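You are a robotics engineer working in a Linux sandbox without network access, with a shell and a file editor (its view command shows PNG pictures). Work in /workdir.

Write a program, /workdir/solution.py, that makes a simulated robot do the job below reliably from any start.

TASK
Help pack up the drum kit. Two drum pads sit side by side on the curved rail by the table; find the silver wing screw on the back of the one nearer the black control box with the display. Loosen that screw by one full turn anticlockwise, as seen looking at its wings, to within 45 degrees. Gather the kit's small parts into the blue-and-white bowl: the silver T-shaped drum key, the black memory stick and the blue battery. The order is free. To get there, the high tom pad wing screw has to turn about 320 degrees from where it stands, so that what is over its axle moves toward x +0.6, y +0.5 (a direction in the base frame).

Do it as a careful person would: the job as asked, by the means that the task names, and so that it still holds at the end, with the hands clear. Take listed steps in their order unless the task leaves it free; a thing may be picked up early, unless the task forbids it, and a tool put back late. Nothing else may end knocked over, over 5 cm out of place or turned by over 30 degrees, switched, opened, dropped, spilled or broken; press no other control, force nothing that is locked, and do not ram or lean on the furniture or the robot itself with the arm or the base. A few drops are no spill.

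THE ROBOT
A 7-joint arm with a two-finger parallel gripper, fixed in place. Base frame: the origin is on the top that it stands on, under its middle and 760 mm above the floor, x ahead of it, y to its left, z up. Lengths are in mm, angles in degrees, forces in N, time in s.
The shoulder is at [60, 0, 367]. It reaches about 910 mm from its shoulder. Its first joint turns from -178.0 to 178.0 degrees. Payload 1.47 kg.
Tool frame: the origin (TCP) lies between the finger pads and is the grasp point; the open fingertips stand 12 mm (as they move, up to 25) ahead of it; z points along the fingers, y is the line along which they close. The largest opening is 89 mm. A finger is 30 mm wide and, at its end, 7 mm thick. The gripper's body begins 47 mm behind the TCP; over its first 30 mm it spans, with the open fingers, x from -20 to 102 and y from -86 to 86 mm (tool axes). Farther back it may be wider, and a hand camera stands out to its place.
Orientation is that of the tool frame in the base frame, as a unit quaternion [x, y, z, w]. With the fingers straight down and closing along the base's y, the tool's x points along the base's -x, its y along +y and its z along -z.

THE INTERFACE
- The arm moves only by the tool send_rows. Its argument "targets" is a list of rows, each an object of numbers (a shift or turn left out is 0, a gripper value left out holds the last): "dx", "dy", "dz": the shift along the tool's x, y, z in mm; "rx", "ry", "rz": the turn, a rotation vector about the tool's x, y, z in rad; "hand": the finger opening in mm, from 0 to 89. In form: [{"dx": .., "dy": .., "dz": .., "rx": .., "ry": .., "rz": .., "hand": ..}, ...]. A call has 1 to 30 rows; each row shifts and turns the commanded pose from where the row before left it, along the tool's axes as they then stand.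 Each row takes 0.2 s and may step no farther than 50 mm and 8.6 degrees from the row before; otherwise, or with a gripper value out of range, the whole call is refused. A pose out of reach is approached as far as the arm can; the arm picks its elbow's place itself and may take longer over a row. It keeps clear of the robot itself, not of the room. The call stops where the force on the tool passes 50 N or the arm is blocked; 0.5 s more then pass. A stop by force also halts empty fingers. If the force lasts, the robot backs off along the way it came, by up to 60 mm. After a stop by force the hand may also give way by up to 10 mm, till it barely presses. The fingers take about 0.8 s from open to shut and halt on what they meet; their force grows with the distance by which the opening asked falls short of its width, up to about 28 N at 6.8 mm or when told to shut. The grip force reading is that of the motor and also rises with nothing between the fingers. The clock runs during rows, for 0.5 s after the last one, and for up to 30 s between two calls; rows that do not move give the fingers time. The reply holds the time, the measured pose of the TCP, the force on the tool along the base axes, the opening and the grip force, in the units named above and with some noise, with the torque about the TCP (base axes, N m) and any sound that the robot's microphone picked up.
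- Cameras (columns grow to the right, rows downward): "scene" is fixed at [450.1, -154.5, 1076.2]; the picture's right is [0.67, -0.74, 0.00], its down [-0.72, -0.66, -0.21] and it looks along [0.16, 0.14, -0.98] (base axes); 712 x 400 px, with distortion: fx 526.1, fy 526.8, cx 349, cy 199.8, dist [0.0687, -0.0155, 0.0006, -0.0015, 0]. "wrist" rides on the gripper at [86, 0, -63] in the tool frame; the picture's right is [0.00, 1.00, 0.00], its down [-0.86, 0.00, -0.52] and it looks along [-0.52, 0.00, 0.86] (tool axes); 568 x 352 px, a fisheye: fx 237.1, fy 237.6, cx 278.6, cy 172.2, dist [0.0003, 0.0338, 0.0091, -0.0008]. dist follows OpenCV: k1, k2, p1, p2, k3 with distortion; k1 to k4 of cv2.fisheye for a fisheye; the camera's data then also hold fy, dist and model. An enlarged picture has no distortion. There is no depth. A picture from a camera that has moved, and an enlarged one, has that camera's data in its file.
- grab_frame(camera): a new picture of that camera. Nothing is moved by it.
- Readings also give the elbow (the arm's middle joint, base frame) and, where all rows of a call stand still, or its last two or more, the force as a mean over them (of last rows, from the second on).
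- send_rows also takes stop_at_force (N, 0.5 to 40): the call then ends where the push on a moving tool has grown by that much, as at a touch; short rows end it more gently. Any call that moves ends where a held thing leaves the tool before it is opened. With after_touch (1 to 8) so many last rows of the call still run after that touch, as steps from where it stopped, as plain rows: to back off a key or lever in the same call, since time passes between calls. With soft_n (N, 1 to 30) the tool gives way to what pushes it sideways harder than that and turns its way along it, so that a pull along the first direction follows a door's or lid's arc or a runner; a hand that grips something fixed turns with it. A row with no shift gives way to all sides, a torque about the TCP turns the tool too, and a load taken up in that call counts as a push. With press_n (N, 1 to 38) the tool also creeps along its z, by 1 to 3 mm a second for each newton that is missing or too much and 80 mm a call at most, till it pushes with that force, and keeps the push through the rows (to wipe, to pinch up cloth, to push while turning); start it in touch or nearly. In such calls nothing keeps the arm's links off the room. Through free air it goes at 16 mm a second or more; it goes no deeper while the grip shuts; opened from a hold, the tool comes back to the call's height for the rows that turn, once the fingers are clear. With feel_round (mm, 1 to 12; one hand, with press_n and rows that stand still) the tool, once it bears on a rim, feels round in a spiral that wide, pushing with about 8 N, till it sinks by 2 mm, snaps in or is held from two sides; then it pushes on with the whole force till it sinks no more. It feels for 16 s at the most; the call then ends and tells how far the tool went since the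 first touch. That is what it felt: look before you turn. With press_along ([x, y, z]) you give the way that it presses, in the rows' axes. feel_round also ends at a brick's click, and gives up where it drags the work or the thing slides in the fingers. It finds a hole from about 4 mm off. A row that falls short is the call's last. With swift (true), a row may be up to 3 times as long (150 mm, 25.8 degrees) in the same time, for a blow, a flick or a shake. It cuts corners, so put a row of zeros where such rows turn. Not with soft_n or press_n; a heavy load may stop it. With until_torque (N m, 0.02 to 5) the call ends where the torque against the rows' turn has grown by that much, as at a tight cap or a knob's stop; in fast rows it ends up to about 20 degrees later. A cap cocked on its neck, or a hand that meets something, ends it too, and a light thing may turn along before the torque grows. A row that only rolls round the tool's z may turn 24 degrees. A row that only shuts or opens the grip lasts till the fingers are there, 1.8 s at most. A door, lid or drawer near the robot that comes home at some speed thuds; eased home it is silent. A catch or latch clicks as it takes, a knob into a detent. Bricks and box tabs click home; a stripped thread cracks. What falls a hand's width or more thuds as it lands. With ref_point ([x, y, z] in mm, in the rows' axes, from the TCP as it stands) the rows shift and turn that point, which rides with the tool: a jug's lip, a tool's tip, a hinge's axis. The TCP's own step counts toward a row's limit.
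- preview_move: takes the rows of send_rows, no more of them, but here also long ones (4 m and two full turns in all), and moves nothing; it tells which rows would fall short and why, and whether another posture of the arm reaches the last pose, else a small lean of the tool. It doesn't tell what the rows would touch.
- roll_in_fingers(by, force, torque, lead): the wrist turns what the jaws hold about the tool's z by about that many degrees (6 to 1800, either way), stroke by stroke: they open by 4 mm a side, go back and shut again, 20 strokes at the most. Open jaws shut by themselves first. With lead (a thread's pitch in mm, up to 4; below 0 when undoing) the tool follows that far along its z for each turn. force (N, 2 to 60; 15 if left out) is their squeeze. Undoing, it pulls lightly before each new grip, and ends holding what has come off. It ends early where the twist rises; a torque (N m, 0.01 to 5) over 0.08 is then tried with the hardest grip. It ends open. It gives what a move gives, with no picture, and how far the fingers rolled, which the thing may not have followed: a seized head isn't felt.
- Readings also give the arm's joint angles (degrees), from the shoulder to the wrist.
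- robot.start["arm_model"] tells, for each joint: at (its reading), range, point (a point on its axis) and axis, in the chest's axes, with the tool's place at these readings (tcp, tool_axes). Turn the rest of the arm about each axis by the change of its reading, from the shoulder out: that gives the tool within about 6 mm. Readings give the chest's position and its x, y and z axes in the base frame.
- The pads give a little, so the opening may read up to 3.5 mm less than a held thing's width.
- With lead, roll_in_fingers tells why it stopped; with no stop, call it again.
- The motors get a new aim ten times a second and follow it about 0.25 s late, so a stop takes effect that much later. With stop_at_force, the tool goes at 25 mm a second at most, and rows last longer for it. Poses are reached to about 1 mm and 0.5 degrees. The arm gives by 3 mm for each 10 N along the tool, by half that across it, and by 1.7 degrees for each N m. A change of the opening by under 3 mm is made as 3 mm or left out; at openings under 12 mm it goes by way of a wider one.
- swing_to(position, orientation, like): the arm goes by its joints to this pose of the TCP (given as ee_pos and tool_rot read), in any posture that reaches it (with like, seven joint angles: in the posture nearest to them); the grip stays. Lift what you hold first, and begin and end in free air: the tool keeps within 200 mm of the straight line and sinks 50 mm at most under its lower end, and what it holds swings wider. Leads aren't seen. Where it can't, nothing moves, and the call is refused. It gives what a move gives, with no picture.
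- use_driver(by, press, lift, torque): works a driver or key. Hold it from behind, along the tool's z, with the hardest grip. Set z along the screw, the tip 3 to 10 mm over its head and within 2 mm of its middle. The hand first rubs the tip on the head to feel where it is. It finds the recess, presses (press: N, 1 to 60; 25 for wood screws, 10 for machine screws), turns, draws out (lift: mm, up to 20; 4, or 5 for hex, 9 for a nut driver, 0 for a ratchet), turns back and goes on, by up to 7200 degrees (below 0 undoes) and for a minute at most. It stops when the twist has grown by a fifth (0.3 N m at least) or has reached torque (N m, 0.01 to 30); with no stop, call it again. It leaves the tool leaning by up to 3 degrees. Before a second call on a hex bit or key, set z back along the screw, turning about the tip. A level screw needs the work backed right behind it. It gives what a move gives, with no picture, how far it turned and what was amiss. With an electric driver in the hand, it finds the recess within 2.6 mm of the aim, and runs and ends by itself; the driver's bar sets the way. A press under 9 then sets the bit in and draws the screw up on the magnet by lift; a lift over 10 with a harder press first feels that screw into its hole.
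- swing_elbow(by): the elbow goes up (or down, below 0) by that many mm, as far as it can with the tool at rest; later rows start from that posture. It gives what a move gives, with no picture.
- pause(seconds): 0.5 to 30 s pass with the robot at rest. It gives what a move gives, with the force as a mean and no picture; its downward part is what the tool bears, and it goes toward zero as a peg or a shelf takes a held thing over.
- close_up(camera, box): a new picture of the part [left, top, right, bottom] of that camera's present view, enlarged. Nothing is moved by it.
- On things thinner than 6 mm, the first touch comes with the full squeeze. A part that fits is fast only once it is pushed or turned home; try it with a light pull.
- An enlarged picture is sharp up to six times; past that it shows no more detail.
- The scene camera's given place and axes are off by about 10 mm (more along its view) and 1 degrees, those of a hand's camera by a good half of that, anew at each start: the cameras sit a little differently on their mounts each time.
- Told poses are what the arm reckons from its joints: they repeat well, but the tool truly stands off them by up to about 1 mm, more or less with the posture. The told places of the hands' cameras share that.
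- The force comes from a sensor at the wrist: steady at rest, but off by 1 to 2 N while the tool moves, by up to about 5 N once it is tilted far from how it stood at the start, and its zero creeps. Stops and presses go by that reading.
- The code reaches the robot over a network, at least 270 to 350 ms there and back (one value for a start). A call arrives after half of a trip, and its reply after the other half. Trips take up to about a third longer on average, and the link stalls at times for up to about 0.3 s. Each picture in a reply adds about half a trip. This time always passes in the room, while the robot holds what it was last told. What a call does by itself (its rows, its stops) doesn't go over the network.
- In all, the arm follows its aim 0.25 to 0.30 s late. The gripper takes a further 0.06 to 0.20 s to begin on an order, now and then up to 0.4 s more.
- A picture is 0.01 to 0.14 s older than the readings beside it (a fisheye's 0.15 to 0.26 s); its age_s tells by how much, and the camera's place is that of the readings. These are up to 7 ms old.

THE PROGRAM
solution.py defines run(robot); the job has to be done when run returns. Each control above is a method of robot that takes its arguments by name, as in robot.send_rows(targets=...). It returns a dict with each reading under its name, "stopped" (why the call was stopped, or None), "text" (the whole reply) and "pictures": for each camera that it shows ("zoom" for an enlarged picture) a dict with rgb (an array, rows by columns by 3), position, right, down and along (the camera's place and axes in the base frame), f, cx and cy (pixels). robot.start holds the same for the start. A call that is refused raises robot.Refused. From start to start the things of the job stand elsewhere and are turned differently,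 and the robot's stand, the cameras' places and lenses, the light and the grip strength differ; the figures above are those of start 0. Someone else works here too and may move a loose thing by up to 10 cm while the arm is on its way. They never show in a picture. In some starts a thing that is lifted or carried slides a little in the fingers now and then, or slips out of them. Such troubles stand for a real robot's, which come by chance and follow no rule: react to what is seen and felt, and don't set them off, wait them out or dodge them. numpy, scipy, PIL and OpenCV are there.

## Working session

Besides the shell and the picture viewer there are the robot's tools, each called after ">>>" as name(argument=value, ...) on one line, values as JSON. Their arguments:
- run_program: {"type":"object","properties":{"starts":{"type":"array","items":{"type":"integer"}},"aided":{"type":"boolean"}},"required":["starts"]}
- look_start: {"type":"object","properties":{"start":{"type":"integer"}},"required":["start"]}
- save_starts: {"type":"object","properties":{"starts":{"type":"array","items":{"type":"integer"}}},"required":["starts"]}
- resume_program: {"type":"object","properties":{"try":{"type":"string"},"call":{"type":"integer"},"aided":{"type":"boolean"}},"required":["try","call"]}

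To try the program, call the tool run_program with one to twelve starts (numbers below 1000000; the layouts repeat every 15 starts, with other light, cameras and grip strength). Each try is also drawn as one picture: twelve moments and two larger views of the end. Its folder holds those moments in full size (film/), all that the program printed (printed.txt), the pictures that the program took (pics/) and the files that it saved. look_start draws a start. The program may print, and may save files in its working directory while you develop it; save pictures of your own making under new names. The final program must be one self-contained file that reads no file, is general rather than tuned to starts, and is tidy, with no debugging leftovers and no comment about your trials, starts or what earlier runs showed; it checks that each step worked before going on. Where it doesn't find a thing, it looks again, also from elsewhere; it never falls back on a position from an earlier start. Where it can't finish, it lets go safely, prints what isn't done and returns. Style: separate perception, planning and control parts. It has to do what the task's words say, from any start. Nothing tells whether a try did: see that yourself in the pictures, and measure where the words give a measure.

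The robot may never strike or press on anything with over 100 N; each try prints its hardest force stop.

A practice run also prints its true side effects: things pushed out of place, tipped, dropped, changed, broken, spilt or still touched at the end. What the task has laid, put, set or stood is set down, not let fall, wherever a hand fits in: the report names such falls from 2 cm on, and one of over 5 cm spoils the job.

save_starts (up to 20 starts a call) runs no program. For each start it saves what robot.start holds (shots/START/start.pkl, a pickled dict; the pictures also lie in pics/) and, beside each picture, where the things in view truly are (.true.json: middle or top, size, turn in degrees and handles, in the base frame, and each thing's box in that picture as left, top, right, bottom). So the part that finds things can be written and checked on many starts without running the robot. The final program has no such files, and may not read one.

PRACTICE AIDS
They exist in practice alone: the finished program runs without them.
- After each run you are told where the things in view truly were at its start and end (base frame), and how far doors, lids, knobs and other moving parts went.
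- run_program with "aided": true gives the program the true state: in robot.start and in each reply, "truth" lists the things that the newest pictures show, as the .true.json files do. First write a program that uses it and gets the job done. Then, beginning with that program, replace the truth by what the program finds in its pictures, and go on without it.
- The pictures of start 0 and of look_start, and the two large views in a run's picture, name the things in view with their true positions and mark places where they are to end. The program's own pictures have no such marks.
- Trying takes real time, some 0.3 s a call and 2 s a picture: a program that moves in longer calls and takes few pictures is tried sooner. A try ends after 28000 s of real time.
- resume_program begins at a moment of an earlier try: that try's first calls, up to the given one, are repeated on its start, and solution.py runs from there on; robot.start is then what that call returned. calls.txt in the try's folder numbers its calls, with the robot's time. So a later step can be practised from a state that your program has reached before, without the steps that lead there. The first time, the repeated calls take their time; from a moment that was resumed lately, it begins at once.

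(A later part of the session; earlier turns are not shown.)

>>> run_program(starts=[5022,5023,5024,6015,6016,6017,6018,6019,6021,6023,6025,6027])

```text
start 5022: the program ran to its end; ended at 408 s after 221 calls; force stops 0; side effects: none; picture: runs/013_start5022/film.png
truly, at the start (base frame, mm): high tom pad wing screw middle [772.0, -231.0, 159.0], turned to -40.0 degrees (shut -1080.0, open 375.0); drum key middle [530.0, 92.0, 8.0], turned -110.0 degrees; small patterned bowl middle [485.0, 255.0, 18.0], turned 3.0 degrees; memory stick middle [760.0, 233.0, 5.0], turned 0.0 degrees; aa battery middle [591.0, 95.0, 10.0], turned 80.0 degrees
truly, at the end (base frame, mm): high tom pad wing screw middle [772.0, -231.0, 159.0], turned to -377.9 degrees (shut -1080.0, open 375.0); drum key middle [489.0, 257.0, 9.0], turned -59.0 degrees; small patterned bowl middle [485.0, 255.0, 18.0], turned 3.0 degrees; memory stick middle [481.0, 270.0, 18.0], turned -60.0 degrees; aa battery middle [492.0, 245.0, 19.0], turned 31.0 degrees; pouch flap middle [419.0, 82.0, 17.0], turned to 21.9 degrees (shut 0.0, open 150.0); pouch leather middle [486.0, 57.0, 6.0], turned to -0.1 degrees (shut -70.0, open 70.0); pouch leather middle [528.0, 29.0, 6.0], turned to -0.0 degrees (shut -70.0, open 70.0); leather tool pouch middle [423.0, 74.0, 8.0], turned 0.0 degrees; d string tuning peg middle [840.0, -176.0, 295.0], turned to -0.0 degrees (shut 0.0, open 360.0); pouch leather middle [569.0, 6.0, 6.0], turned to 0.0 degrees (shut -70.0, open 70.0); bamboo placemat middle [583.0, 40.0, 1.0], turned 0.0 degrees; pouch leather middle [608.0, -19.0, 6.0], turned to -0.0 degrees (shut -70.0, open 70.0)
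truly, parts that move: high tom pad wing screw turns from -1080 (shut) to 375 (open) degrees: -40 at the start, -377.9 to -39.9 on the way, -377.9 at the end; pouch flap turns from 0 (shut) to 150 (open) degrees: 22 at the start, 21.9 to 22 on the way, 21.9 at the end; pouch leather turns from -70 (shut) to 70 (open) degrees: -0.1 at the start, -0.1 to -0.1 on the way, -0.1 at the end; pouch leather turns from -70 (shut) to 70 (open) degrees: -0 at the start, -0 to -0 on the way, -0 at the end; d string tuning peg turns from 0 (shut) to 360 (open) degrees: -0 at the start, -0 to -0 on the way, -0 at the end; pouch leather turns from -70 (shut) to 70 (open) degrees: 0 at the start, 0 to 0 on the way, 0 at the end; pouch leather turns from -70 (shut) to 70 (open) degrees: -0 at the start, -0 to -0 on the way, -0 at the end; high tom pad sensitivity knob turns from 0 (shut) to 270 (open) degrees: 135 at the start, 135 to 135 on the way, 135 at the end
The wing screw was loosened by 338 degrees.
The drum key lies in the bowl.
The memory stick lies in the bowl.
The battery lies in the bowl.

start 5023: the program ran to its end; ended at 406 s after 219 calls; force stops 0; side effects: none; picture: runs/013_start5023/film.png
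truly, at the start (base frame, mm): high tom pad wing screw middle [772.0, -231.0, 159.0], turned to -40.0 degrees (shut -1080.0, open 375.0); drum key middle [736.0, 74.0, 8.0], turned -141.0 degrees; small patterned bowl middle [614.0, 257.0, 18.0], turned 12.0 degrees; memory stick middle [760.0, 233.0, 5.0], turned 0.0 degrees; aa battery middle [568.0, 140.0, 10.0], turned -31.0 degrees; teal mug middle [282.0, 216.0, 43.0], turned -33.0 degrees; pouch flap middle [419.0, 82.0, 17.0], turned to 22.0 degrees (shut 0.0, open 150.0); leather tool pouch middle [423.0, 74.0, 8.0], turned 0.0 degrees
truly, at the end (base frame, mm): high tom pad wing screw middle [772.0, -231.0, 159.0], turned to -377.7 degrees (shut -1080.0, open 375.0); drum key middle [616.0, 258.0, 10.0], turned -65.0 degrees; small patterned bowl middle [613.0, 257.0, 18.0], turned 12.0 degrees; memory stick middle [612.0, 272.0, 19.0], turned -67.0 degrees; aa battery middle [620.0, 245.0, 19.0], turned 27.0 degrees; pouch flap middle [419.0, 82.0, 17.0], turned to 21.9 degrees (shut 0.0, open 150.0); pouch leather middle [486.0, 57.0, 6.0], turned to -0.1 degrees (shut -70.0, open 70.0); pouch leather middle [528.0, 29.0, 6.0], turned to -0.0 degrees (shut -70.0, open 70.0); leather tool pouch middle [423.0, 74.0, 8.0], turned 0.0 degrees; d string tuning peg middle [840.0, -176.0, 295.0], turned to -0.0 degrees (shut 0.0, open 360.0); pouch leather middle [569.0, 6.0, 6.0], turned to 0.0 degrees (shut -70.0, open 70.0); bamboo placemat middle [583.0, 40.0, 1.0], turned 0.0 degrees; pouch leather middle [608.0, -19.0, 6.0], turned to -0.0 degrees (shut -70.0, open 70.0)
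truly, parts that move: high tom pad wing screw turns from -1080 (shut) to 375 (open) degrees: -40 at the start, -377.7 to -40 on the way, -377.7 at the end; pouch flap turns from 0 (shut) to 150 (open) degrees: 22 at the start, 21.9 to 22 on the way, 21.9 at the end; pouch leather turns from -70 (shut) to 70 (open) degrees: -0.1 at the start, -0.1 to -0.1 on the way, -0.1 at the end; pouch leather turns from -70 (shut) to 70 (open) degrees: -0 at the start, -0 to -0 on the way, -0 at the end; d string tuning peg turns from 0 (shut) to 360 (open) degrees: -0 at the start, -0 to -0 on the way, -0 at the end; pouch leather turns from -70 (shut) to 70 (open) degrees: 0 at the start, 0 to 0 on the way, 0 at the end; pouch leather turns from -70 (shut) to 70 (open) degrees: -0 at the start, -0 to -0 on the way, -0 at the end; high tom pad sensitivity knob turns from 0 (shut) to 270 (open) degrees: 135 at the start, 135 to 135 on the way, 135 at the end
The wing screw was loosened by 338 degrees.
The drum key lies in the bowl.
The memory stick lies in the bowl.
The battery lies in the bowl.

start 5024: the program ran to its end; ended at 421 s after 219 calls; force stops 0; side effects: none; picture: runs/013_start5024/film.png
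truly, at the start (base frame, mm): high tom pad wing screw middle [772.0, -231.0, 159.0], turned to -40.0 degrees (shut -1080.0, open 375.0); drum key middle [628.0, 68.0, 8.0], turned 97.0 degrees; small patterned bowl middle [614.0, 257.0, 18.0], turned 12.0 degrees; memory stick middle [760.0, 233.0, 5.0], turned 0.0 degrees; aa battery middle [693.0, 106.0, 10.0], turned 126.0 degrees; banana bunch middle [191.0, 523.0, 115.0], turned 5.0 degrees; teal mug middle [282.0, 216.0, 43.0], turned -33.0 degrees; mandarin middle [219.0, 464.0, 33.0], turned -24.0 degrees; mandarin middle [232.0, 512.0, 42.0], turned -17.0 degrees; grapefruit middle [147.0, 458.0, 65.0], turned 2.0 degrees; lozenge box lid middle [279.0, 617.0, 67.0], turned to 138.0 degrees (shut 0.0, open 150.0); manual cover middle [474.0, 499.0, 11.0], turned to -0.0 degrees (shut 0.0, open 178.0); instruction manual middle [474.0, 499.0, 6.0], turned -176.0 degrees
truly, at the end (base frame, mm): high tom pad wing screw middle [772.0, -231.0, 159.0], turned to -377.7 degrees (shut -1080.0, open 375.0); drum key middle [610.0, 255.0, 9.0], turned 115.0 degrees; small patterned bowl middle [614.0, 257.0, 18.0], turned 12.0 degrees; memory stick middle [609.0, 270.0, 18.0], turned -65.0 degrees; aa battery middle [616.0, 246.0, 19.0], turned -153.0 degrees; pouch flap middle [419.0, 82.0, 17.0], turned to 21.9 degrees (shut 0.0, open 150.0); pouch leather middle [486.0, 57.0, 6.0], turned to -0.1 degrees (shut -70.0, open 70.0); pouch leather middle [528.0, 29.0, 6.0], turned to -0.0 degrees (shut -70.0, open 70.0); leather tool pouch middle [423.0, 74.0, 8.0], turned 0.0 degrees; d string tuning peg middle [840.0, -176.0, 295.0], turned to -0.0 degrees (shut 0.0, open 360.0); pouch leather middle [569.0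, 6.0, 6.0], turned to 0.0 degrees (shut -70.0, open 70.0); bamboo placemat middle [583.0, 40.0, 1.0], turned 0.0 degrees; pouch leather middle [608.0, -20.0, 6.0], turned to -0.0 degrees (shut -70.0, open 70.0)
truly, parts that move: high tom pad wing screw turns from -1080 (shut) to 375 (open) degrees: -40 at the start, -377.7 to -39.9 on the way, -377.7 at the end; lozenge box lid turns from 0 (shut) to 150 (open) degrees: 138 at the start, 138 to 138 on the way, 138 at the end; manual cover turns from 0 (shut) to 178 (open) degrees: -0 at the start, -0 to -0 on the way, -0 at the end; pouch flap turns from 0 (shut) to 150 (open) degrees: 22 at the start, 21.9 to 22 on the way, 21.9 at the end; pouch leather turns from -70 (shut) to 70 (open) degrees: -0.1 at the start, -0.1 to -0.1 on the way, -0.1 at the end; pouch leather turns from -70 (shut) to 70 (open) degrees: -0 at the start, -0 to -0 on the way, -0 at the end; d string tuning peg turns from 0 (shut) to 360 (open) degrees: -0 at the start, -0 to -0 on the way, -0 at the end; pouch leather turns from -70 (shut) to 70 (open) degrees: 0 at the start, 0 to 0 on the way, 0 at the end
The wing screw was loosened by 337 degrees.
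The drum key lies in the bowl.
The memory stick lies in the bowl.
The battery lies in the bowl.

start 6015: the program ran to its end; ended at 417 s after 221 calls; force stops 0; side effects: none; picture: runs/013_start6015/film.png
truly, at the start (base frame, mm): high tom pad wing screw middle [772.0, -281.0, 159.0], turned to -40.0 degrees (shut -1080.0, open 375.0); drum key middle [590.0, 16.0, 8.0], turned 89.0 degrees; small patterned bowl middle [614.0, 207.0, 18.0], turned 12.0 degrees; memory stick middle [760.0, 183.0, 5.0], turned 0.0 degrees; aa battery middle [628.0, 76.0, 10.0], turned 165.0 degrees; pouch flap middle [419.0, 32.0, 17.0], turned to 22.0 degrees (shut 0.0, open 150.0); leather tool pouch middle [423.0, 24.0, 8.0], turned 0.0 degrees; pouch leather middle [486.0, 7.0, 6.0], turned to -0.1 degrees (shut -70.0, open 70.0); pouch leather middle [528.0, -21.0, 6.0], turned to -0.0 degrees (shut -70.0, open 70.0); pouch leather middle [569.0, -44.0, 6.0], turned to 0.0 degrees (shut -70.0, open 70.0); bamboo placemat middle [583.0, -10.0, 1.0], turned 0.0 degrees; pouch leather middle [608.0, -70.0, 6.0], turned to -0.0 degrees (shut -70.0, open 70.0); teal mug middle [282.0, 166.0, 43.0], turned -33.0 degrees
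truly, at the end (base frame, mm): high tom pad wing screw middle [772.0, -281.0, 159.0], turned to -378.0 degrees (shut -1080.0, open 375.0); drum key middle [610.0, 207.0, 10.0], turned 110.0 degrees; small patterned bowl middle [614.0, 208.0, 18.0], turned 13.0 degrees; memory stick middle [610.0, 222.0, 18.0], turned -70.0 degrees; aa battery middle [619.0, 195.0, 19.0], turned -160.0 degrees; pouch flap middle [419.0, 32.0, 17.0], turned to 21.9 degrees (shut 0.0, open 150.0); pouch leather middle [486.0, 7.0, 6.0], turned to -0.1 degrees (shut -70.0, open 70.0); leather tool pouch middle [423.0, 24.0, 8.0], turned 0.0 degrees; pouch leather middle [528.0, -21.0, 6.0], turned to -0.0 degrees (shut -70.0, open 70.0); pouch leather middle [569.0, -44.0, 6.0], turned to 0.0 degrees (shut -70.0, open 70.0); bamboo placemat middle [583.0, -10.0, 1.0], turned 0.0 degrees
truly, parts that move: high tom pad wing screw turns from -1080 (shut) to 375 (open) degrees: -40 at the start, -378 to -40 on the way, -378 at the end; pouch flap turns from 0 (shut) to 150 (open) degrees: 22 at the start, 21.9 to 22 on the way, 21.9 at the end; pouch leather turns from -70 (shut) to 70 (open) degrees: -0.1 at the start, -0.1 to -0.1 on the way, -0.1 at the end; pouch leather turns from -70 (shut) to 70 (open) degrees: -0 at the start, -0 to -0 on the way, -0 at the end; pouch leather turns from -70 (shut) to 70 (open) degrees: 0 at the start, 0 to 0 on the way, 0 at the end; pouch leather turns from -70 (shut) to 70 (open) degrees: -0 at the start, -0 to -0 on the way, -0 at the end; d string tuning peg turns from 0 (shut) to 360 (open) degrees: -0 at the start, -0 to -0 on the way, -0 at the end; a string tuning peg turns from 0 (shut) to 360 (open) degrees: -0 at the start, -0 to -0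 on the way, -0 at the end
The wing screw was loosened by 337 degrees.
The drum key lies in the bowl.
The memory stick lies in the bowl.
The battery lies in the bowl.

start 6016: the program ran to its end; ended at 411 s after 222 calls; force stops 0; side effects: none; picture: runs/013_start6016/film.png
truly, at the start (base frame, mm): high tom pad wing screw middle [722.0, -231.0, 159.0], turned to -40.0 degrees (shut -1080.0, open 375.0); drum key middle [497.0, 135.0, 8.0], turned -48.0 degrees; small patterned bowl middle [564.0, 257.0, 18.0], turned 12.0 degrees; memory stick middle [710.0, 233.0, 5.0], turned 0.0 degrees; aa battery middle [526.0, 65.0, 10.0], turned 178.0 degrees; d string tuning peg middle [790.0, -176.0, 295.0], turned to -0.0 degrees (shut 0.0, open 360.0); high tom pad sensitivity knob middle [741.0, -265.0, 156.0], turned to 135.0 degrees (shut 0.0, open 270.0); a string tuning peg middle [801.0, -196.0, 268.0], turned to -0.0 degrees (shut 0.0, open 360.0)
truly, at the end (base frame, mm): high tom pad wing screw middle [722.0, -231.0, 159.0], turned to -377.9 degrees (shut -1080.0, open 375.0); drum key middle [567.0, 257.0, 10.0], turned -63.0 degrees; small patterned bowl middle [563.0, 257.0, 18.0], turned 12.0 degrees; memory stick middle [562.0, 270.0, 17.0], turned -64.0 degrees; aa battery middle [571.0, 246.0, 19.0], turned -154.0 degrees; d string tuning peg middle [790.0, -176.0, 295.0], turned to -0.0 degrees (shut 0.0, open 360.0); a string tuning peg middle [801.0, -196.0, 268.0], turned to -0.0 degrees (shut 0.0, open 360.0); pouch leather middle [478.0, 29.0, 6.0], turned to -0.0 degrees (shut -70.0, open 70.0); pouch leather middle [519.0, 6.0, 6.0], turned to 0.0 degrees (shut -70.0, open 70.0); pouch leather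 middle [436.0, 57.0, 6.0], turned to -0.1 degrees (shut -70.0, open 70.0); pouch flap middle [369.0, 82.0, 17.0], turned to 21.9 degrees (shut 0.0, open 150.0); pouch leather middle [558.0, -19.0, 6.0], turned to -0.0 degrees (shut -70.0, open 70.0); bamboo placemat middle [533.0, 40.0, 1.0], turned 0.0 degrees; leather tool pouch middle [373.0, 74.0, 8.0], turned 0.0 degrees; low e string tuning peg middle [808.0, -218.0, 241.0], turned to -0.0 degrees (shut 0.0, open 360.0)
truly, parts that move: high tom pad wing screw turns from -1080 (shut) to 375 (open) degrees: -40 at the start, -377.9 to -40 on the way, -377.9 at the end; d string tuning peg turns from 0 (shut) to 360 (open) degrees: -0 at the start, -0 to -0 on the way, -0 at the end; high tom pad sensitivity knob turns from 0 (shut) to 270 (open) degrees: 135 at the start, 135 to 135 on the way, 135 at the end; a string tuning peg turns from 0 (shut) to 360 (open) degrees: -0 at the start, -0 to -0 on the way, -0 at the end; pouch leather turns from -70 (shut) to 70 (open) degrees: -0 at the start, -0 to -0 on the way, -0 at the end; pouch leather turns from -70 (shut) to 70 (open) degrees: 0 at the start, 0 to 0 on the way, 0 at the end; pouch leather turns from -70 (shut) to 70 (open) degrees: -0.1 at the start, -0.1 to -0.1 on the way, -0.1 at the end; pouch flap turns from 0 (shut) to 150 (open) degrees: 22 at the start, 21.9 to 22 on the way, 21.9 at the end
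The wing screw was loosened by 338 degrees.
The drum key lies in the bowl.
The memory stick lies in the bowl.
The battery lies in the bowl.

start 6017: the program ran to its end; ended at 420 s after 221 calls; force stops 0; side effects: none; picture: runs/013_start6017/film.png
truly, at the start (base frame, mm): high tom pad wing screw middle [722.0, -231.0, 159.0], turned to -40.0 degrees (shut -1080.0, open 375.0); drum key middle [697.0, 112.0, 8.0], turned 52.0 degrees; small patterned bowl middle [490.0, 248.0, 18.0], turned -101.0 degrees; memory stick middle [710.0, 233.0, 5.0], turned 0.0 degrees; aa battery middle [622.0, 50.0, 10.0], turned 155.0 degrees; d string tuning peg middle [790.0, -176.0, 295.0], turned to -0.0 degrees (shut 0.0, open 360.0)
truly, at the end (base frame, mm): high tom pad wing screw middle [722.0, -231.0, 159.0], turned to -378.1 degrees (shut -1080.0, open 375.0); drum key middle [487.0, 247.0, 9.0], turned 121.0 degrees; small patterned bowl middle [490.0, 249.0, 18.0], turned -100.0 degrees; memory stick middle [485.0, 262.0, 18.0], turned -60.0 degrees; aa battery middle [497.0, 237.0, 19.0], turned -151.0 degrees; d string tuning peg middle [790.0, -176.0, 295.0], turned to -0.0 degrees (shut 0.0, open 360.0); a string tuning peg middle [801.0, -196.0, 268.0], turned to -0.0 degrees (shut 0.0, open 360.0); pouch leather middle [478.0, 29.0, 6.0], turned to -0.0 degrees (shut -70.0, open 70.0); pouch leather middle [519.0, 6.0, 6.0], turned to 0.0 degrees (shut -70.0, open 70.0); pouch leather middle [436.0, 57.0, 6.0], turned to -0.1 degrees (shut -70.0, open 70.0); pouch flap middle [369.0, 82.0, 17.0], turned to 21.9 degrees (shut 0.0, open 150.0); pouch leather middle [558.0, -19.0, 6.0], turned to -0.0 degrees (shut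 -70.0, open 70.0); bamboo placemat middle [533.0, 40.0, 1.0], turned 0.0 degrees; leather tool pouch middle [373.0, 74.0, 8.0], turned 0.0 degrees; low e string tuning peg middle [808.0, -218.0, 241.0], turned to -0.0 degrees (shut 0.0, open 360.0)
truly, parts that move: high tom pad wing screw turns from -1080 (shut) to 375 (open) degrees: -40 at the start, -378.1 to -40 on the way, -378.1 at the end; d string tuning peg turns from 0 (shut) to 360 (open) degrees: -0 at the start, -0 to -0 on the way, -0 at the end; a string tuning peg turns from 0 (shut) to 360 (open) degrees: -0 at the start, -0 to -0 on the way, -0 at the end; pouch leather turns from -70 (shut) to 70 (open) degrees: -0 at the start, -0 to -0 on the way, -0 at the end; pouch leather turns from -70 (shut) to 70 (open) degrees: 0 at the start, 0 to 0 on the way, 0 at the end; pouch leather turns from -70 (shut) to 70 (open) degrees: -0.1 at the start, -0.1 to -0.1 on the way, -0.1 at the end; pouch flap turns from 0 (shut) to 150 (open) degrees: 22 at the start, 21.9 to 22 on the way, 21.9 at the end; pouch leather turns from -70 (shut) to 70 (open) degrees: -0 at the start, -0 to -0 on the way, -0 at the end
The wing screw was loosened by 338 degrees.
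The drum key lies in the bowl.
The memory stick lies in the bowl.
The battery lies in the bowl.

start 6018: the program ran to its end; ended at 418 s after 221 calls; force stops 0; side effects: none; picture: runs/013_start6018/film.png
truly, at the start (base frame, mm): high tom pad wing screw middle [772.0, -281.0, 159.0], turned to -40.0 degrees (shut -1080.0, open 375.0); drum key middle [720.0, 87.0, 8.0], turned -7.0 degrees; small patterned bowl middle [575.0, 200.0, 18.0], turned -90.0 degrees; memory stick middle [760.0, 183.0, 5.0], turned 0.0 degrees; aa battery middle [520.0, 90.0, 10.0], turned 143.0 degrees; pouch flap middle [419.0, 32.0, 17.0], turned to 22.0 degrees (shut 0.0, open 150.0); leather tool pouch middle [423.0, 24.0, 8.0], turned 0.0 degrees; teal mug middle [282.0, 166.0, 43.0], turned -33.0 degrees; pouch leather middle [486.0, 7.0, 6.0], turned to -0.1 degrees (shut -70.0, open 70.0); pouch leather middle [528.0, -21.0, 6.0], turned to -0.0 degrees (shut -70.0, open 70.0)
truly, at the end (base frame, mm): high tom pad wing screw middle [772.0, -281.0, 159.0], turned to -377.6 degrees (shut -1080.0, open 375.0); drum key middle [578.0, 202.0, 9.0], turned -69.0 degrees; small patterned bowl middle [575.0, 200.0, 18.0], turned -90.0 degrees; memory stick middle [576.0, 216.0, 19.0], turned -71.0 degrees; aa battery middle [579.0, 184.0, 17.0], turned -157.0 degrees; pouch flap middle [419.0, 32.0, 17.0], turned to 21.9 degrees (shut 0.0, open 150.0); pouch leather middle [486.0, 7.0, 6.0], turned to -0.1 degrees (shut -70.0, open 70.0); leather tool pouch middle [423.0, 24.0, 8.0], turned 0.0 degrees; pouch leather middle [528.0, -21.0, 6.0], turned to -0.0 degrees (shut -70.0, open 70.0); pouch leather middle [569.0, -44.0, 6.0], turned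 to 0.0 degrees (shut -70.0, open 70.0); bamboo placemat middle [583.0, -10.0, 1.0], turned 0.0 degrees
truly, parts that move: high tom pad wing screw turns from -1080 (shut) to 375 (open) degrees: -40 at the start, -377.6 to -40 on the way, -377.6 at the end; pouch flap turns from 0 (shut) to 150 (open) degrees: 22 at the start, 21.9 to 22 on the way, 21.9 at the end; pouch leather turns from -70 (shut) to 70 (open) degrees: -0.1 at the start, -0.1 to -0.1 on the way, -0.1 at the end; pouch leather turns from -70 (shut) to 70 (open) degrees: -0 at the start, -0 to -0 on the way, -0 at the end; pouch leather turns from -70 (shut) to 70 (open) degrees: 0 at the start, 0 to 0 on the way, 0 at the end; pouch leather turns from -70 (shut) to 70 (open) degrees: -0 at the start, -0 to -0 on the way, -0 at the end; d string tuning peg turns from 0 (shut) to 360 (open) degrees: -0 at the start, -0 to -0 on the way, -0 at the end; a string tuning peg turns from 0 (shut) to 360 (open) degrees: -0 at the start, -0 to -0 on the way, -0 at the end
The wing screw was loosened by 338 degrees.
The drum key lies in the bowl.
The memory stick lies in the bowl.
The battery lies in the bowl.

start 6019: the program ran to its end; ended at 406 s after 219 calls; force stops 0; side effects: none; picture: runs/013_start6019/film.png
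truly, at the start (base frame, mm): high tom pad wing screw middle [772.0, -231.0, 159.0], turned to -40.0 degrees (shut -1080.0, open 375.0); drum key middle [769.0, 154.0, 8.0], turned 13.0 degrees; small patterned bowl middle [614.0, 257.0, 18.0], turned 12.0 degrees; memory stick middle [760.0, 233.0, 5.0], turned 0.0 degrees; aa battery middle [675.0, 74.0, 10.0], turned 35.0 degrees; pouch flap middle [419.0, 82.0, 17.0], turned to 22.0 degrees (shut 0.0, open 150.0); teal mug middle [282.0, 216.0, 43.0], turned -33.0 degrees; leather tool pouch middle [423.0, 74.0, 8.0], turned 0.0 degrees; pouch leather middle [486.0, 57.0, 6.0], turned to -0.1 degrees (shut -70.0, open 70.0)
truly, at the end (base frame, mm): high tom pad wing screw middle [772.0, -231.0, 159.0], turned to -378.0 degrees (shut -1080.0, open 375.0); drum key middle [610.0, 256.0, 9.0], turned 113.0 degrees; small patterned bowl middle [613.0, 258.0, 18.0], turned 11.0 degrees; memory stick middle [607.0, 271.0, 18.0], turned -65.0 degrees; aa battery middle [617.0, 248.0, 19.0], turned 28.0 degrees; pouch flap middle [419.0, 82.0, 17.0], turned to 21.9 degrees (shut 0.0, open 150.0); pouch leather middle [486.0, 57.0, 6.0], turned to -0.1 degrees (shut -70.0, open 70.0); pouch leather middle [528.0, 29.0, 6.0], turned to -0.0 degrees (shut -70.0, open 70.0); leather tool pouch middle [423.0, 74.0, 8.0], turned 0.0 degrees; d string tuning peg middle [840.0, -176.0, 295.0], turned to -0.0 degrees (shut 0.0, open 360.0); pouch leather middle [569.0, 6.0, 6.0], turned to 0.0 degrees (shut -70.0, open 70.0); bamboo placemat middle [583.0, 40.0, 1.0], turned 0.0 degrees; pouch leather middle [608.0, -20.0, 6.0], turned to -0.0 degrees (shut -70.0, open 70.0)
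truly, parts that move: high tom pad wing screw turns from -1080 (shut) to 375 (open) degrees: -40 at the start, -378 to -40 on the way, -378 at the end; pouch flap turns from 0 (shut) to 150 (open) degrees: 22 at the start, 21.9 to 22 on the way, 21.9 at the end; pouch leather turns from -70 (shut) to 70 (open) degrees: -0.1 at the start, -0.1 to -0 on the way, -0.1 at the end; pouch leather turns from -70 (shut) to 70 (open) degrees: -0.1 at the start, -0.1 to -0.1 on the way, -0.1 at the end; pouch leather turns from -70 (shut) to 70 (open) degrees: -0 at the start, -0 to -0 on the way, -0 at the end; d string tuning peg turns from 0 (shut) to 360 (open) degrees: -0 at the start, -0 to -0 on the way, -0 at the end; pouch leather turns from -70 (shut) to 70 (open) degrees: 0 at the start, 0 to 0 on the way, 0 at the end; pouch leather turns from -70 (shut) to 70 (open) degrees: -0 at the start, -0 to -0 on the way, -0 at the end
The wing screw was loosened by 338 degrees.
The drum key lies in the bowl.
The memory stick lies in the bowl.
The battery lies in the bowl.

start 6021: the program ran to its end; ended at 406 s after 221 calls; force stops 0; side effects: none; picture: runs/013_start6021/film.png
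truly, at the start (base frame, mm): high tom pad wing screw middle [772.0, -231.0, 159.0], turned to -40.0 degrees (shut -1080.0, open 375.0); drum key middle [720.0, 50.0, 8.0], turned -10.0 degrees; small patterned bowl middle [651.0, 269.0, 18.0], turned -92.0 degrees; memory stick middle [760.0, 233.0, 5.0], turned 0.0 degrees; aa battery middle [669.0, 136.0, 10.0], turned -5.0 degrees
truly, at the end (base frame, mm): high tom pad wing screw middle [772.0, -231.0, 159.0], turned to -377.9 degrees (shut -1080.0, open 375.0); drum key middle [657.0, 275.0, 9.0], turned -62.0 degrees; small patterned bowl middle [653.0, 273.0, 18.0], turned -88.0 degrees; memory stick middle [649.0, 288.0, 18.0], turned -63.0 degrees; aa battery middle [660.0, 260.0, 17.0], turned 26.0 degrees; pouch flap middle [419.0, 82.0, 17.0], turned to 21.9 degrees (shut 0.0, open 150.0); pouch leather middle [486.0, 57.0, 6.0], turned to -0.1 degrees (shut -70.0, open 70.0); pouch leather middle [528.0, 29.0, 6.0], turned to -0.0 degrees (shut -70.0, open 70.0); leather tool pouch middle [423.0, 74.0, 8.0], turned 0.0 degrees; d string tuning peg middle [840.0, -176.0, 295.0], turned to -0.0 degrees (shut 0.0, open 360.0); pouch leather middle [569.0, 6.0, 6.0], turned to 0.0 degrees (shut -70.0, open 70.0); bamboo placemat middle [583.0, 40.0, 1.0], turned 0.0 degrees; pouch leather middle [608.0, -20.0, 6.0], turned to -0.0 degrees (shut -70.0, open 70.0)
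truly, parts that move: high tom pad wing screw turns from -1080 (shut) to 375 (open) degrees: -40 at the start, -377.9 to -40 on the way, -377.9 at the end; pouch flap turns from 0 (shut) to 150 (open) degrees: 22 at the start, 21.9 to 22 on the way, 21.9 at the end; pouch leather turns from -70 (shut) to 70 (open) degrees: -0.1 at the start, -0.1 to -0.1 on the way, -0.1 at the end; pouch leather turns from -70 (shut) to 70 (open) degrees: -0 at the start, -0 to -0 on the way, -0 at the end; d string tuning peg turns from 0 (shut) to 360 (open) degrees: -0 at the start, -0 to -0 on the way, -0 at the end; pouch leather turns from -70 (shut) to 70 (open) degrees: 0 at the start, 0 to 0 on the way, 0 at the end; pouch leather turns from -70 (shut) to 70 (open) degrees: -0 at the start, -0 to -0 on the way, -0 at the end; high tom pad sensitivity knob turns from 0 (shut) to 270 (open) degrees: 135 at the start, 135 to 135 on the way, 135 at the end
The wing screw was loosened by 338 degrees.
The drum key lies in the bowl.
The memory stick lies in the bowl.
The battery lies in the bowl.

start 6023: the program ran to its end; ended at 403 s after 221 calls; force stops 0; side effects: none; picture: runs/013_start6023/film.png
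truly, at the start (base frame, mm): high tom pad wing screw middle [722.0, -281.0, 159.0], turned to -40.0 degrees (shut -1080.0, open 375.0); drum key middle [574.0, 79.0, 8.0], turned 62.0 degrees; small patterned bowl middle [530.0, 217.0, 18.0], turned -175.0 degrees; memory stick middle [710.0, 183.0, 5.0], turned 0.0 degrees; aa battery middle [666.0, -17.0, 10.0], turned -6.0 degrees
truly, at the end (base frame, mm): high tom pad wing screw middle [722.0, -281.0, 159.0], turned to -377.8 degrees (shut -1080.0, open 375.0); drum key middle [527.0, 216.0, 10.0], turned 114.0 degrees; small patterned bowl middle [530.0, 218.0, 18.0], turned -176.0 degrees; memory stick middle [529.0, 232.0, 17.0], turned -70.0 degrees; aa battery middle [538.0, 204.0, 19.0], turned 19.0 degrees; d string tuning peg middle [790.0, -226.0, 295.0], turned to -0.0 degrees (shut 0.0, open 360.0); pouch leather middle [478.0, -21.0, 6.0], turned to -0.0 degrees (shut -70.0, open 70.0); pouch leather middle [436.0, 7.0, 6.0], turned to -0.1 degrees (shut -70.0, open 70.0); pouch flap middle [369.0, 32.0, 17.0], turned to 21.9 degrees (shut 0.0, open 150.0); pouch leather middle [519.0, -44.0, 6.0], turned to 0.0 degrees (shut -70.0, open 70.0); bamboo placemat middle [533.0, -10.0, 1.0], turned 0.0 degrees; leather tool pouch middle [373.0, 24.0, 8.0], turned 0.0 degrees; pouch leather middle [558.0, -69.0, 6.0], turned to -0.0 degrees (shut -70.0, open 70.0); a string tuning peg middle [801.0, -246.0, 268.0], turned to -0.0 degrees (shut 0.0, open 360.0)
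truly, parts that move: high tom pad wing screw turns from -1080 (shut) to 375 (open) degrees: -40 at the start, -377.8 to -40 on the way, -377.8 at the end; d string tuning peg turns from 0 (shut) to 360 (open) degrees: -0 at the start, -0 to -0 on the way, -0 at the end; pouch leather turns from -70 (shut) to 70 (open) degrees: -0 at the start, -0 to -0 on the way, -0 at the end; pouch leather turns from -70 (shut) to 70 (open) degrees: -0.1 at the start, -0.1 to -0.1 on the way, -0.1 at the end; pouch flap turns from 0 (shut) to 150 (open) degrees: 22 at the start, 21.9 to 22 on the way, 21.9 at the end; pouch leather turns from -70 (shut) to 70 (open) degrees: 0 at the start, 0 to 0 on the way, 0 at the end; pouch leather turns from -70 (shut) to 70 (open) degrees: -0 at the start, -0 to -0 on the way, -0 at the end; a string tuning peg turns from 0 (shut) to 360 (open) degrees: -0 at the start, -0 to -0 on the way, -0 at the end
The wing screw was loosened by 338 degrees.
The drum key lies in the bowl.
The memory stick lies in the bowl.
The battery lies in the bowl.

start 6025: the program ran to its end; ended at 453 s after 237 calls; force stops 0; side effects: none; picture: runs/013_start6025/film.png
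truly, at the start (base frame, mm): high tom pad wing screw middle [772.0, -231.0, 159.0], turned to -40.0 degrees (shut -1080.0, open 375.0); drum key middle [768.0, 11.0, 8.0], turned -6.0 degrees; small patterned bowl middle [538.0, 250.0, 18.0], turned -151.0 degrees; memory stick middle [760.0, 233.0, 5.0], turned 0.0 degrees; aa battery middle [718.0, 90.0, 10.0], turned -71.0 degrees; teal mug middle [282.0, 216.0, 43.0], turned -33.0 degrees
truly, at the end (base frame, mm): high tom pad wing screw middle [772.0, -231.0, 159.0], turned to -377.9 degrees (shut -1080.0, open 375.0); drum key middle [541.0, 253.0, 10.0], turned -63.0 degrees; small patterned bowl middle [538.0, 250.0, 18.0], turned -152.0 degrees; memory stick middle [534.0, 266.0, 19.0], turned -63.0 degrees; aa battery middle [546.0, 240.0, 18.0], turned 29.0 degrees; pouch flap middle [419.0, 82.0, 17.0], turned to 21.9 degrees (shut 0.0, open 150.0); pouch leather middle [486.0, 57.0, 6.0], turned to -0.1 degrees (shut -70.0, open 70.0); pouch leather middle [528.0, 29.0, 6.0], turned to -0.0 degrees (shut -70.0, open 70.0); leather tool pouch middle [423.0, 74.0, 8.0], turned 0.0 degrees; d string tuning peg middle [840.0, -176.0, 295.0], turned to -0.0 degrees (shut 0.0, open 360.0); pouch leather middle [569.0, 6.0, 6.0], turned to 0.0 degrees (shut -70.0, open 70.0); bamboo placemat middle [583.0, 40.0, 1.0], turned 0.0 degrees; pouch leather middle [608.0, -20.0, 6.0], turned to -0.0 degrees (shut -70.0, open 70.0)
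truly, parts that move: high tom pad wing screw turns from -1080 (shut) to 375 (open) degrees: -40 at the start, -377.9 to -40 on the way, -377.9 at the end; pouch flap turns from 0 (shut) to 150 (open) degrees: 22 at the start, 21.9 to 22 on the way, 21.9 at the end; pouch leather turns from -70 (shut) to 70 (open) degrees: -0.1 at the start, -0.1 to -0.1 on the way, -0.1 at the end; pouch leather turns from -70 (shut) to 70 (open) degrees: -0 at the start, -0 to -0 on the way, -0 at the end; d string tuning peg turns from 0 (shut) to 360 (open) degrees: -0 at the start, -0 to -0 on the way, -0 at the end; pouch leather turns from -70 (shut) to 70 (open) degrees: 0 at the start, 0 to 0 on the way, 0 at the end; pouch leather turns from -70 (shut) to 70 (open) degrees: -0 at the start, -0 to -0 on the way, -0 at the end; high tom pad sensitivity knob turns from 0 (shut) to 270 (open) degrees: 135 at the start, 135 to 135 on the way, 135 at the end
The wing screw was loosened by 338 degrees.
The drum key lies in the bowl.
The memory stick lies in the bowl.
The battery lies in the bowl.

start 6027: the program ran to its end; ended at 442 s after 240 calls; force stops 0; side effects: none; picture: runs/013_start6027/film.png
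truly, at the start (base frame, mm): high tom pad wing screw middle [772.0, -231.0, 159.0], turned to -40.0 degrees (shut -1080.0, open 375.0); drum key middle [530.0, 92.0, 8.0], turned -110.0 degrees; small patterned bowl middle [485.0, 255.0, 18.0], turned 3.0 degrees; memory stick middle [760.0, 233.0, 5.0], turned 0.0 degrees; aa battery middle [591.0, 95.0, 10.0], turned 80.0 degrees; teal mug middle [282.0, 216.0, 43.0], turned -33.0 degrees; banana bunch middle [191.0, 523.0, 115.0], turned 5.0 degrees
truly, at the end (base frame, mm): high tom pad wing screw middle [772.0, -231.0, 159.0], turned to -377.8 degrees (shut -1080.0, open 375.0); drum key middle [489.0, 256.0, 10.0], turned -59.0 degrees; small patterned bowl middle [485.0, 255.0, 18.0], turned 2.0 degrees; memory stick middle [481.0, 270.0, 18.0], turned -61.0 degrees; aa battery middle [493.0, 245.0, 19.0], turned 28.0 degrees; pouch flap middle [419.0, 82.0, 17.0], turned to 21.9 degrees (shut 0.0, open 150.0); pouch leather middle [486.0, 57.0, 6.0], turned to -0.1 degrees (shut -70.0, open 70.0); pouch leather middle [528.0, 29.0, 6.0], turned to -0.0 degrees (shut -70.0, open 70.0); leather tool pouch middle [423.0, 74.0, 8.0], turned 0.0 degrees; d string tuning peg middle [840.0, -176.0, 295.0], turned to -0.0 degrees (shut 0.0, open 360.0); pouch leather middle [569.0, 6.0, 6.0], turned to 0.0 degrees (shut -70.0, open 70.0); bamboo placemat middle [583.0, 40.0, 1.0], turned 0.0 degrees; pouch leather middle [608.0, -19.0, 6.0], turned to -0.0 degrees (shut -70.0, open 70.0)
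truly, parts that move: high tom pad wing screw turns from -1080 (shut) to 375 (open) degrees: -40 at the start, -377.8 to -40 on the way, -377.8 at the end; pouch flap turns from 0 (shut) to 150 (open) degrees: 22 at the start, 21.9 to 22 on the way, 21.9 at the end; pouch leather turns from -70 (shut) to 70 (open) degrees: -0.1 at the start, -0.1 to -0.1 on the way, -0.1 at the end; pouch leather turns from -70 (shut) to 70 (open) degrees: -0 at the start, -0 to -0 on the way, -0 at the end; d string tuning peg turns from 0 (shut) to 360 (open) degrees: -0 at the start, -0 to -0 on the way, -0 at the end; pouch leather turns from -70 (shut) to 70 (open) degrees: 0 at the start, 0 to 0 on the way, 0 at the end; pouch leather turns from -70 (shut) to 70 (open) degrees: -0 at the start, -0 to -0 on the way, -0 at the end; high tom pad sensitivity knob turns from 0 (shut) to 270 (open) degrees: 135 at the start, 135 to 135 on the way, 135 at the end
The wing screw was loosened by 337 degrees.
The drum key lies in the bowl.
The memory stick lies in the bowl.
The battery lies in the bowl.
```

```bash
cd /workdir && md5sum solution.py dev/final_solution.py runs/013_start6027/solution.py && for s in 6025 6027; do echo "== $s"; awk '$2>200{c=substr($4,1,2); if(c=="se")c="r"; else if(c=="sw")c="W"; else if(c=="pa")c="."; else if(c=="cl")c="[" $1 "]"; printf "%s",c} END{print ""}' runs/013_start$s/calls.txt; done; python3 - <<'EOF'
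import glob,cv2,numpy as np
rows=[]
for s in (6025,6027):
    fs=sorted(glob.glob(f'runs/013_start{s}/pics/*_zoom.png'))
    cu=[c for c in (l.split() for l in open(f'runs/013_start{s}/calls.txt')) if c[3]=='close_up']
    sel=[(c,f) for c,f in zip(cu,fs) if float(c[1])>218][:-3]
    r=[]
    for c,f in sel:
        im=cv2.resize(cv2.imread(f),(200,175),interpolation=cv2.INTER_AREA)
        cv2.putText(im,f'{s} #{c[0]}',(4,14),0,0.45,(0,255,255),1); r.append(im)
    r+= [np.zeros_like(r[0])]*(16-len(r))
    rows+=[np.hstack(r[:8]),np.hstack(r[8:16])]
cv2.imwrite('v/m.png',np.vstack(rows))
EOF
```

```text
5e011fc4665f215fcf1c4d27fedf7f5a  solution.py
5e011fc4665f215fcf1c4d27fedf7f5a  dev/final_solution.py
5e011fc4665f215fcf1c4d27fedf7f5a  runs/013_start6027/solution.py
== 6025
W.[118]W.[121]W.[124]W.[127]r.[130]r.rrrr.rrr.W.[144]r.[147]r.rrrr.rr.[158]rrr.rrr.W.[169]W.[172]r.[175]r.rrrr.rr.[186]rrr.rrr.W.[197]W.[200]r.[203]r.rrrr.rr.[214]rrr.rrr.W.[225]r.W.[230]W.[233]W.[236]W
== 6027
W.[120]W.[123]W.[126]r.[129]r.rrrr.rr.[140]rrr.rrr.W.[151]W.[154]r.[157]r.rrrr.rrrr.W.[172]W.[175]r.[178]r.rrrr.rr.[189]rrr.rrr.W.[200]W.[203]r.[206]r.rrrr.rr.[217]rrr.rrr.W.[228]r.W.[233]W.[236]W.[239]W
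```

View /workdir/v/m.png

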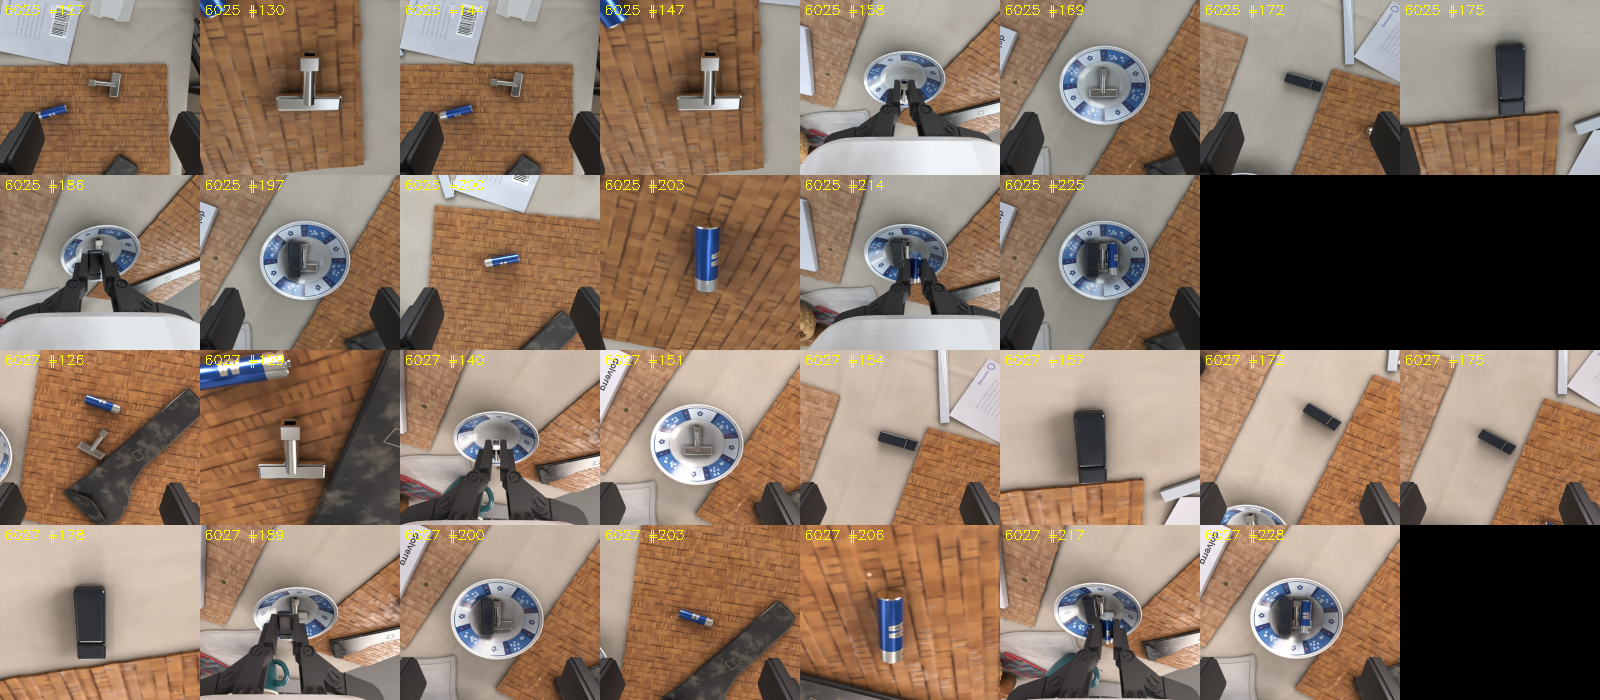

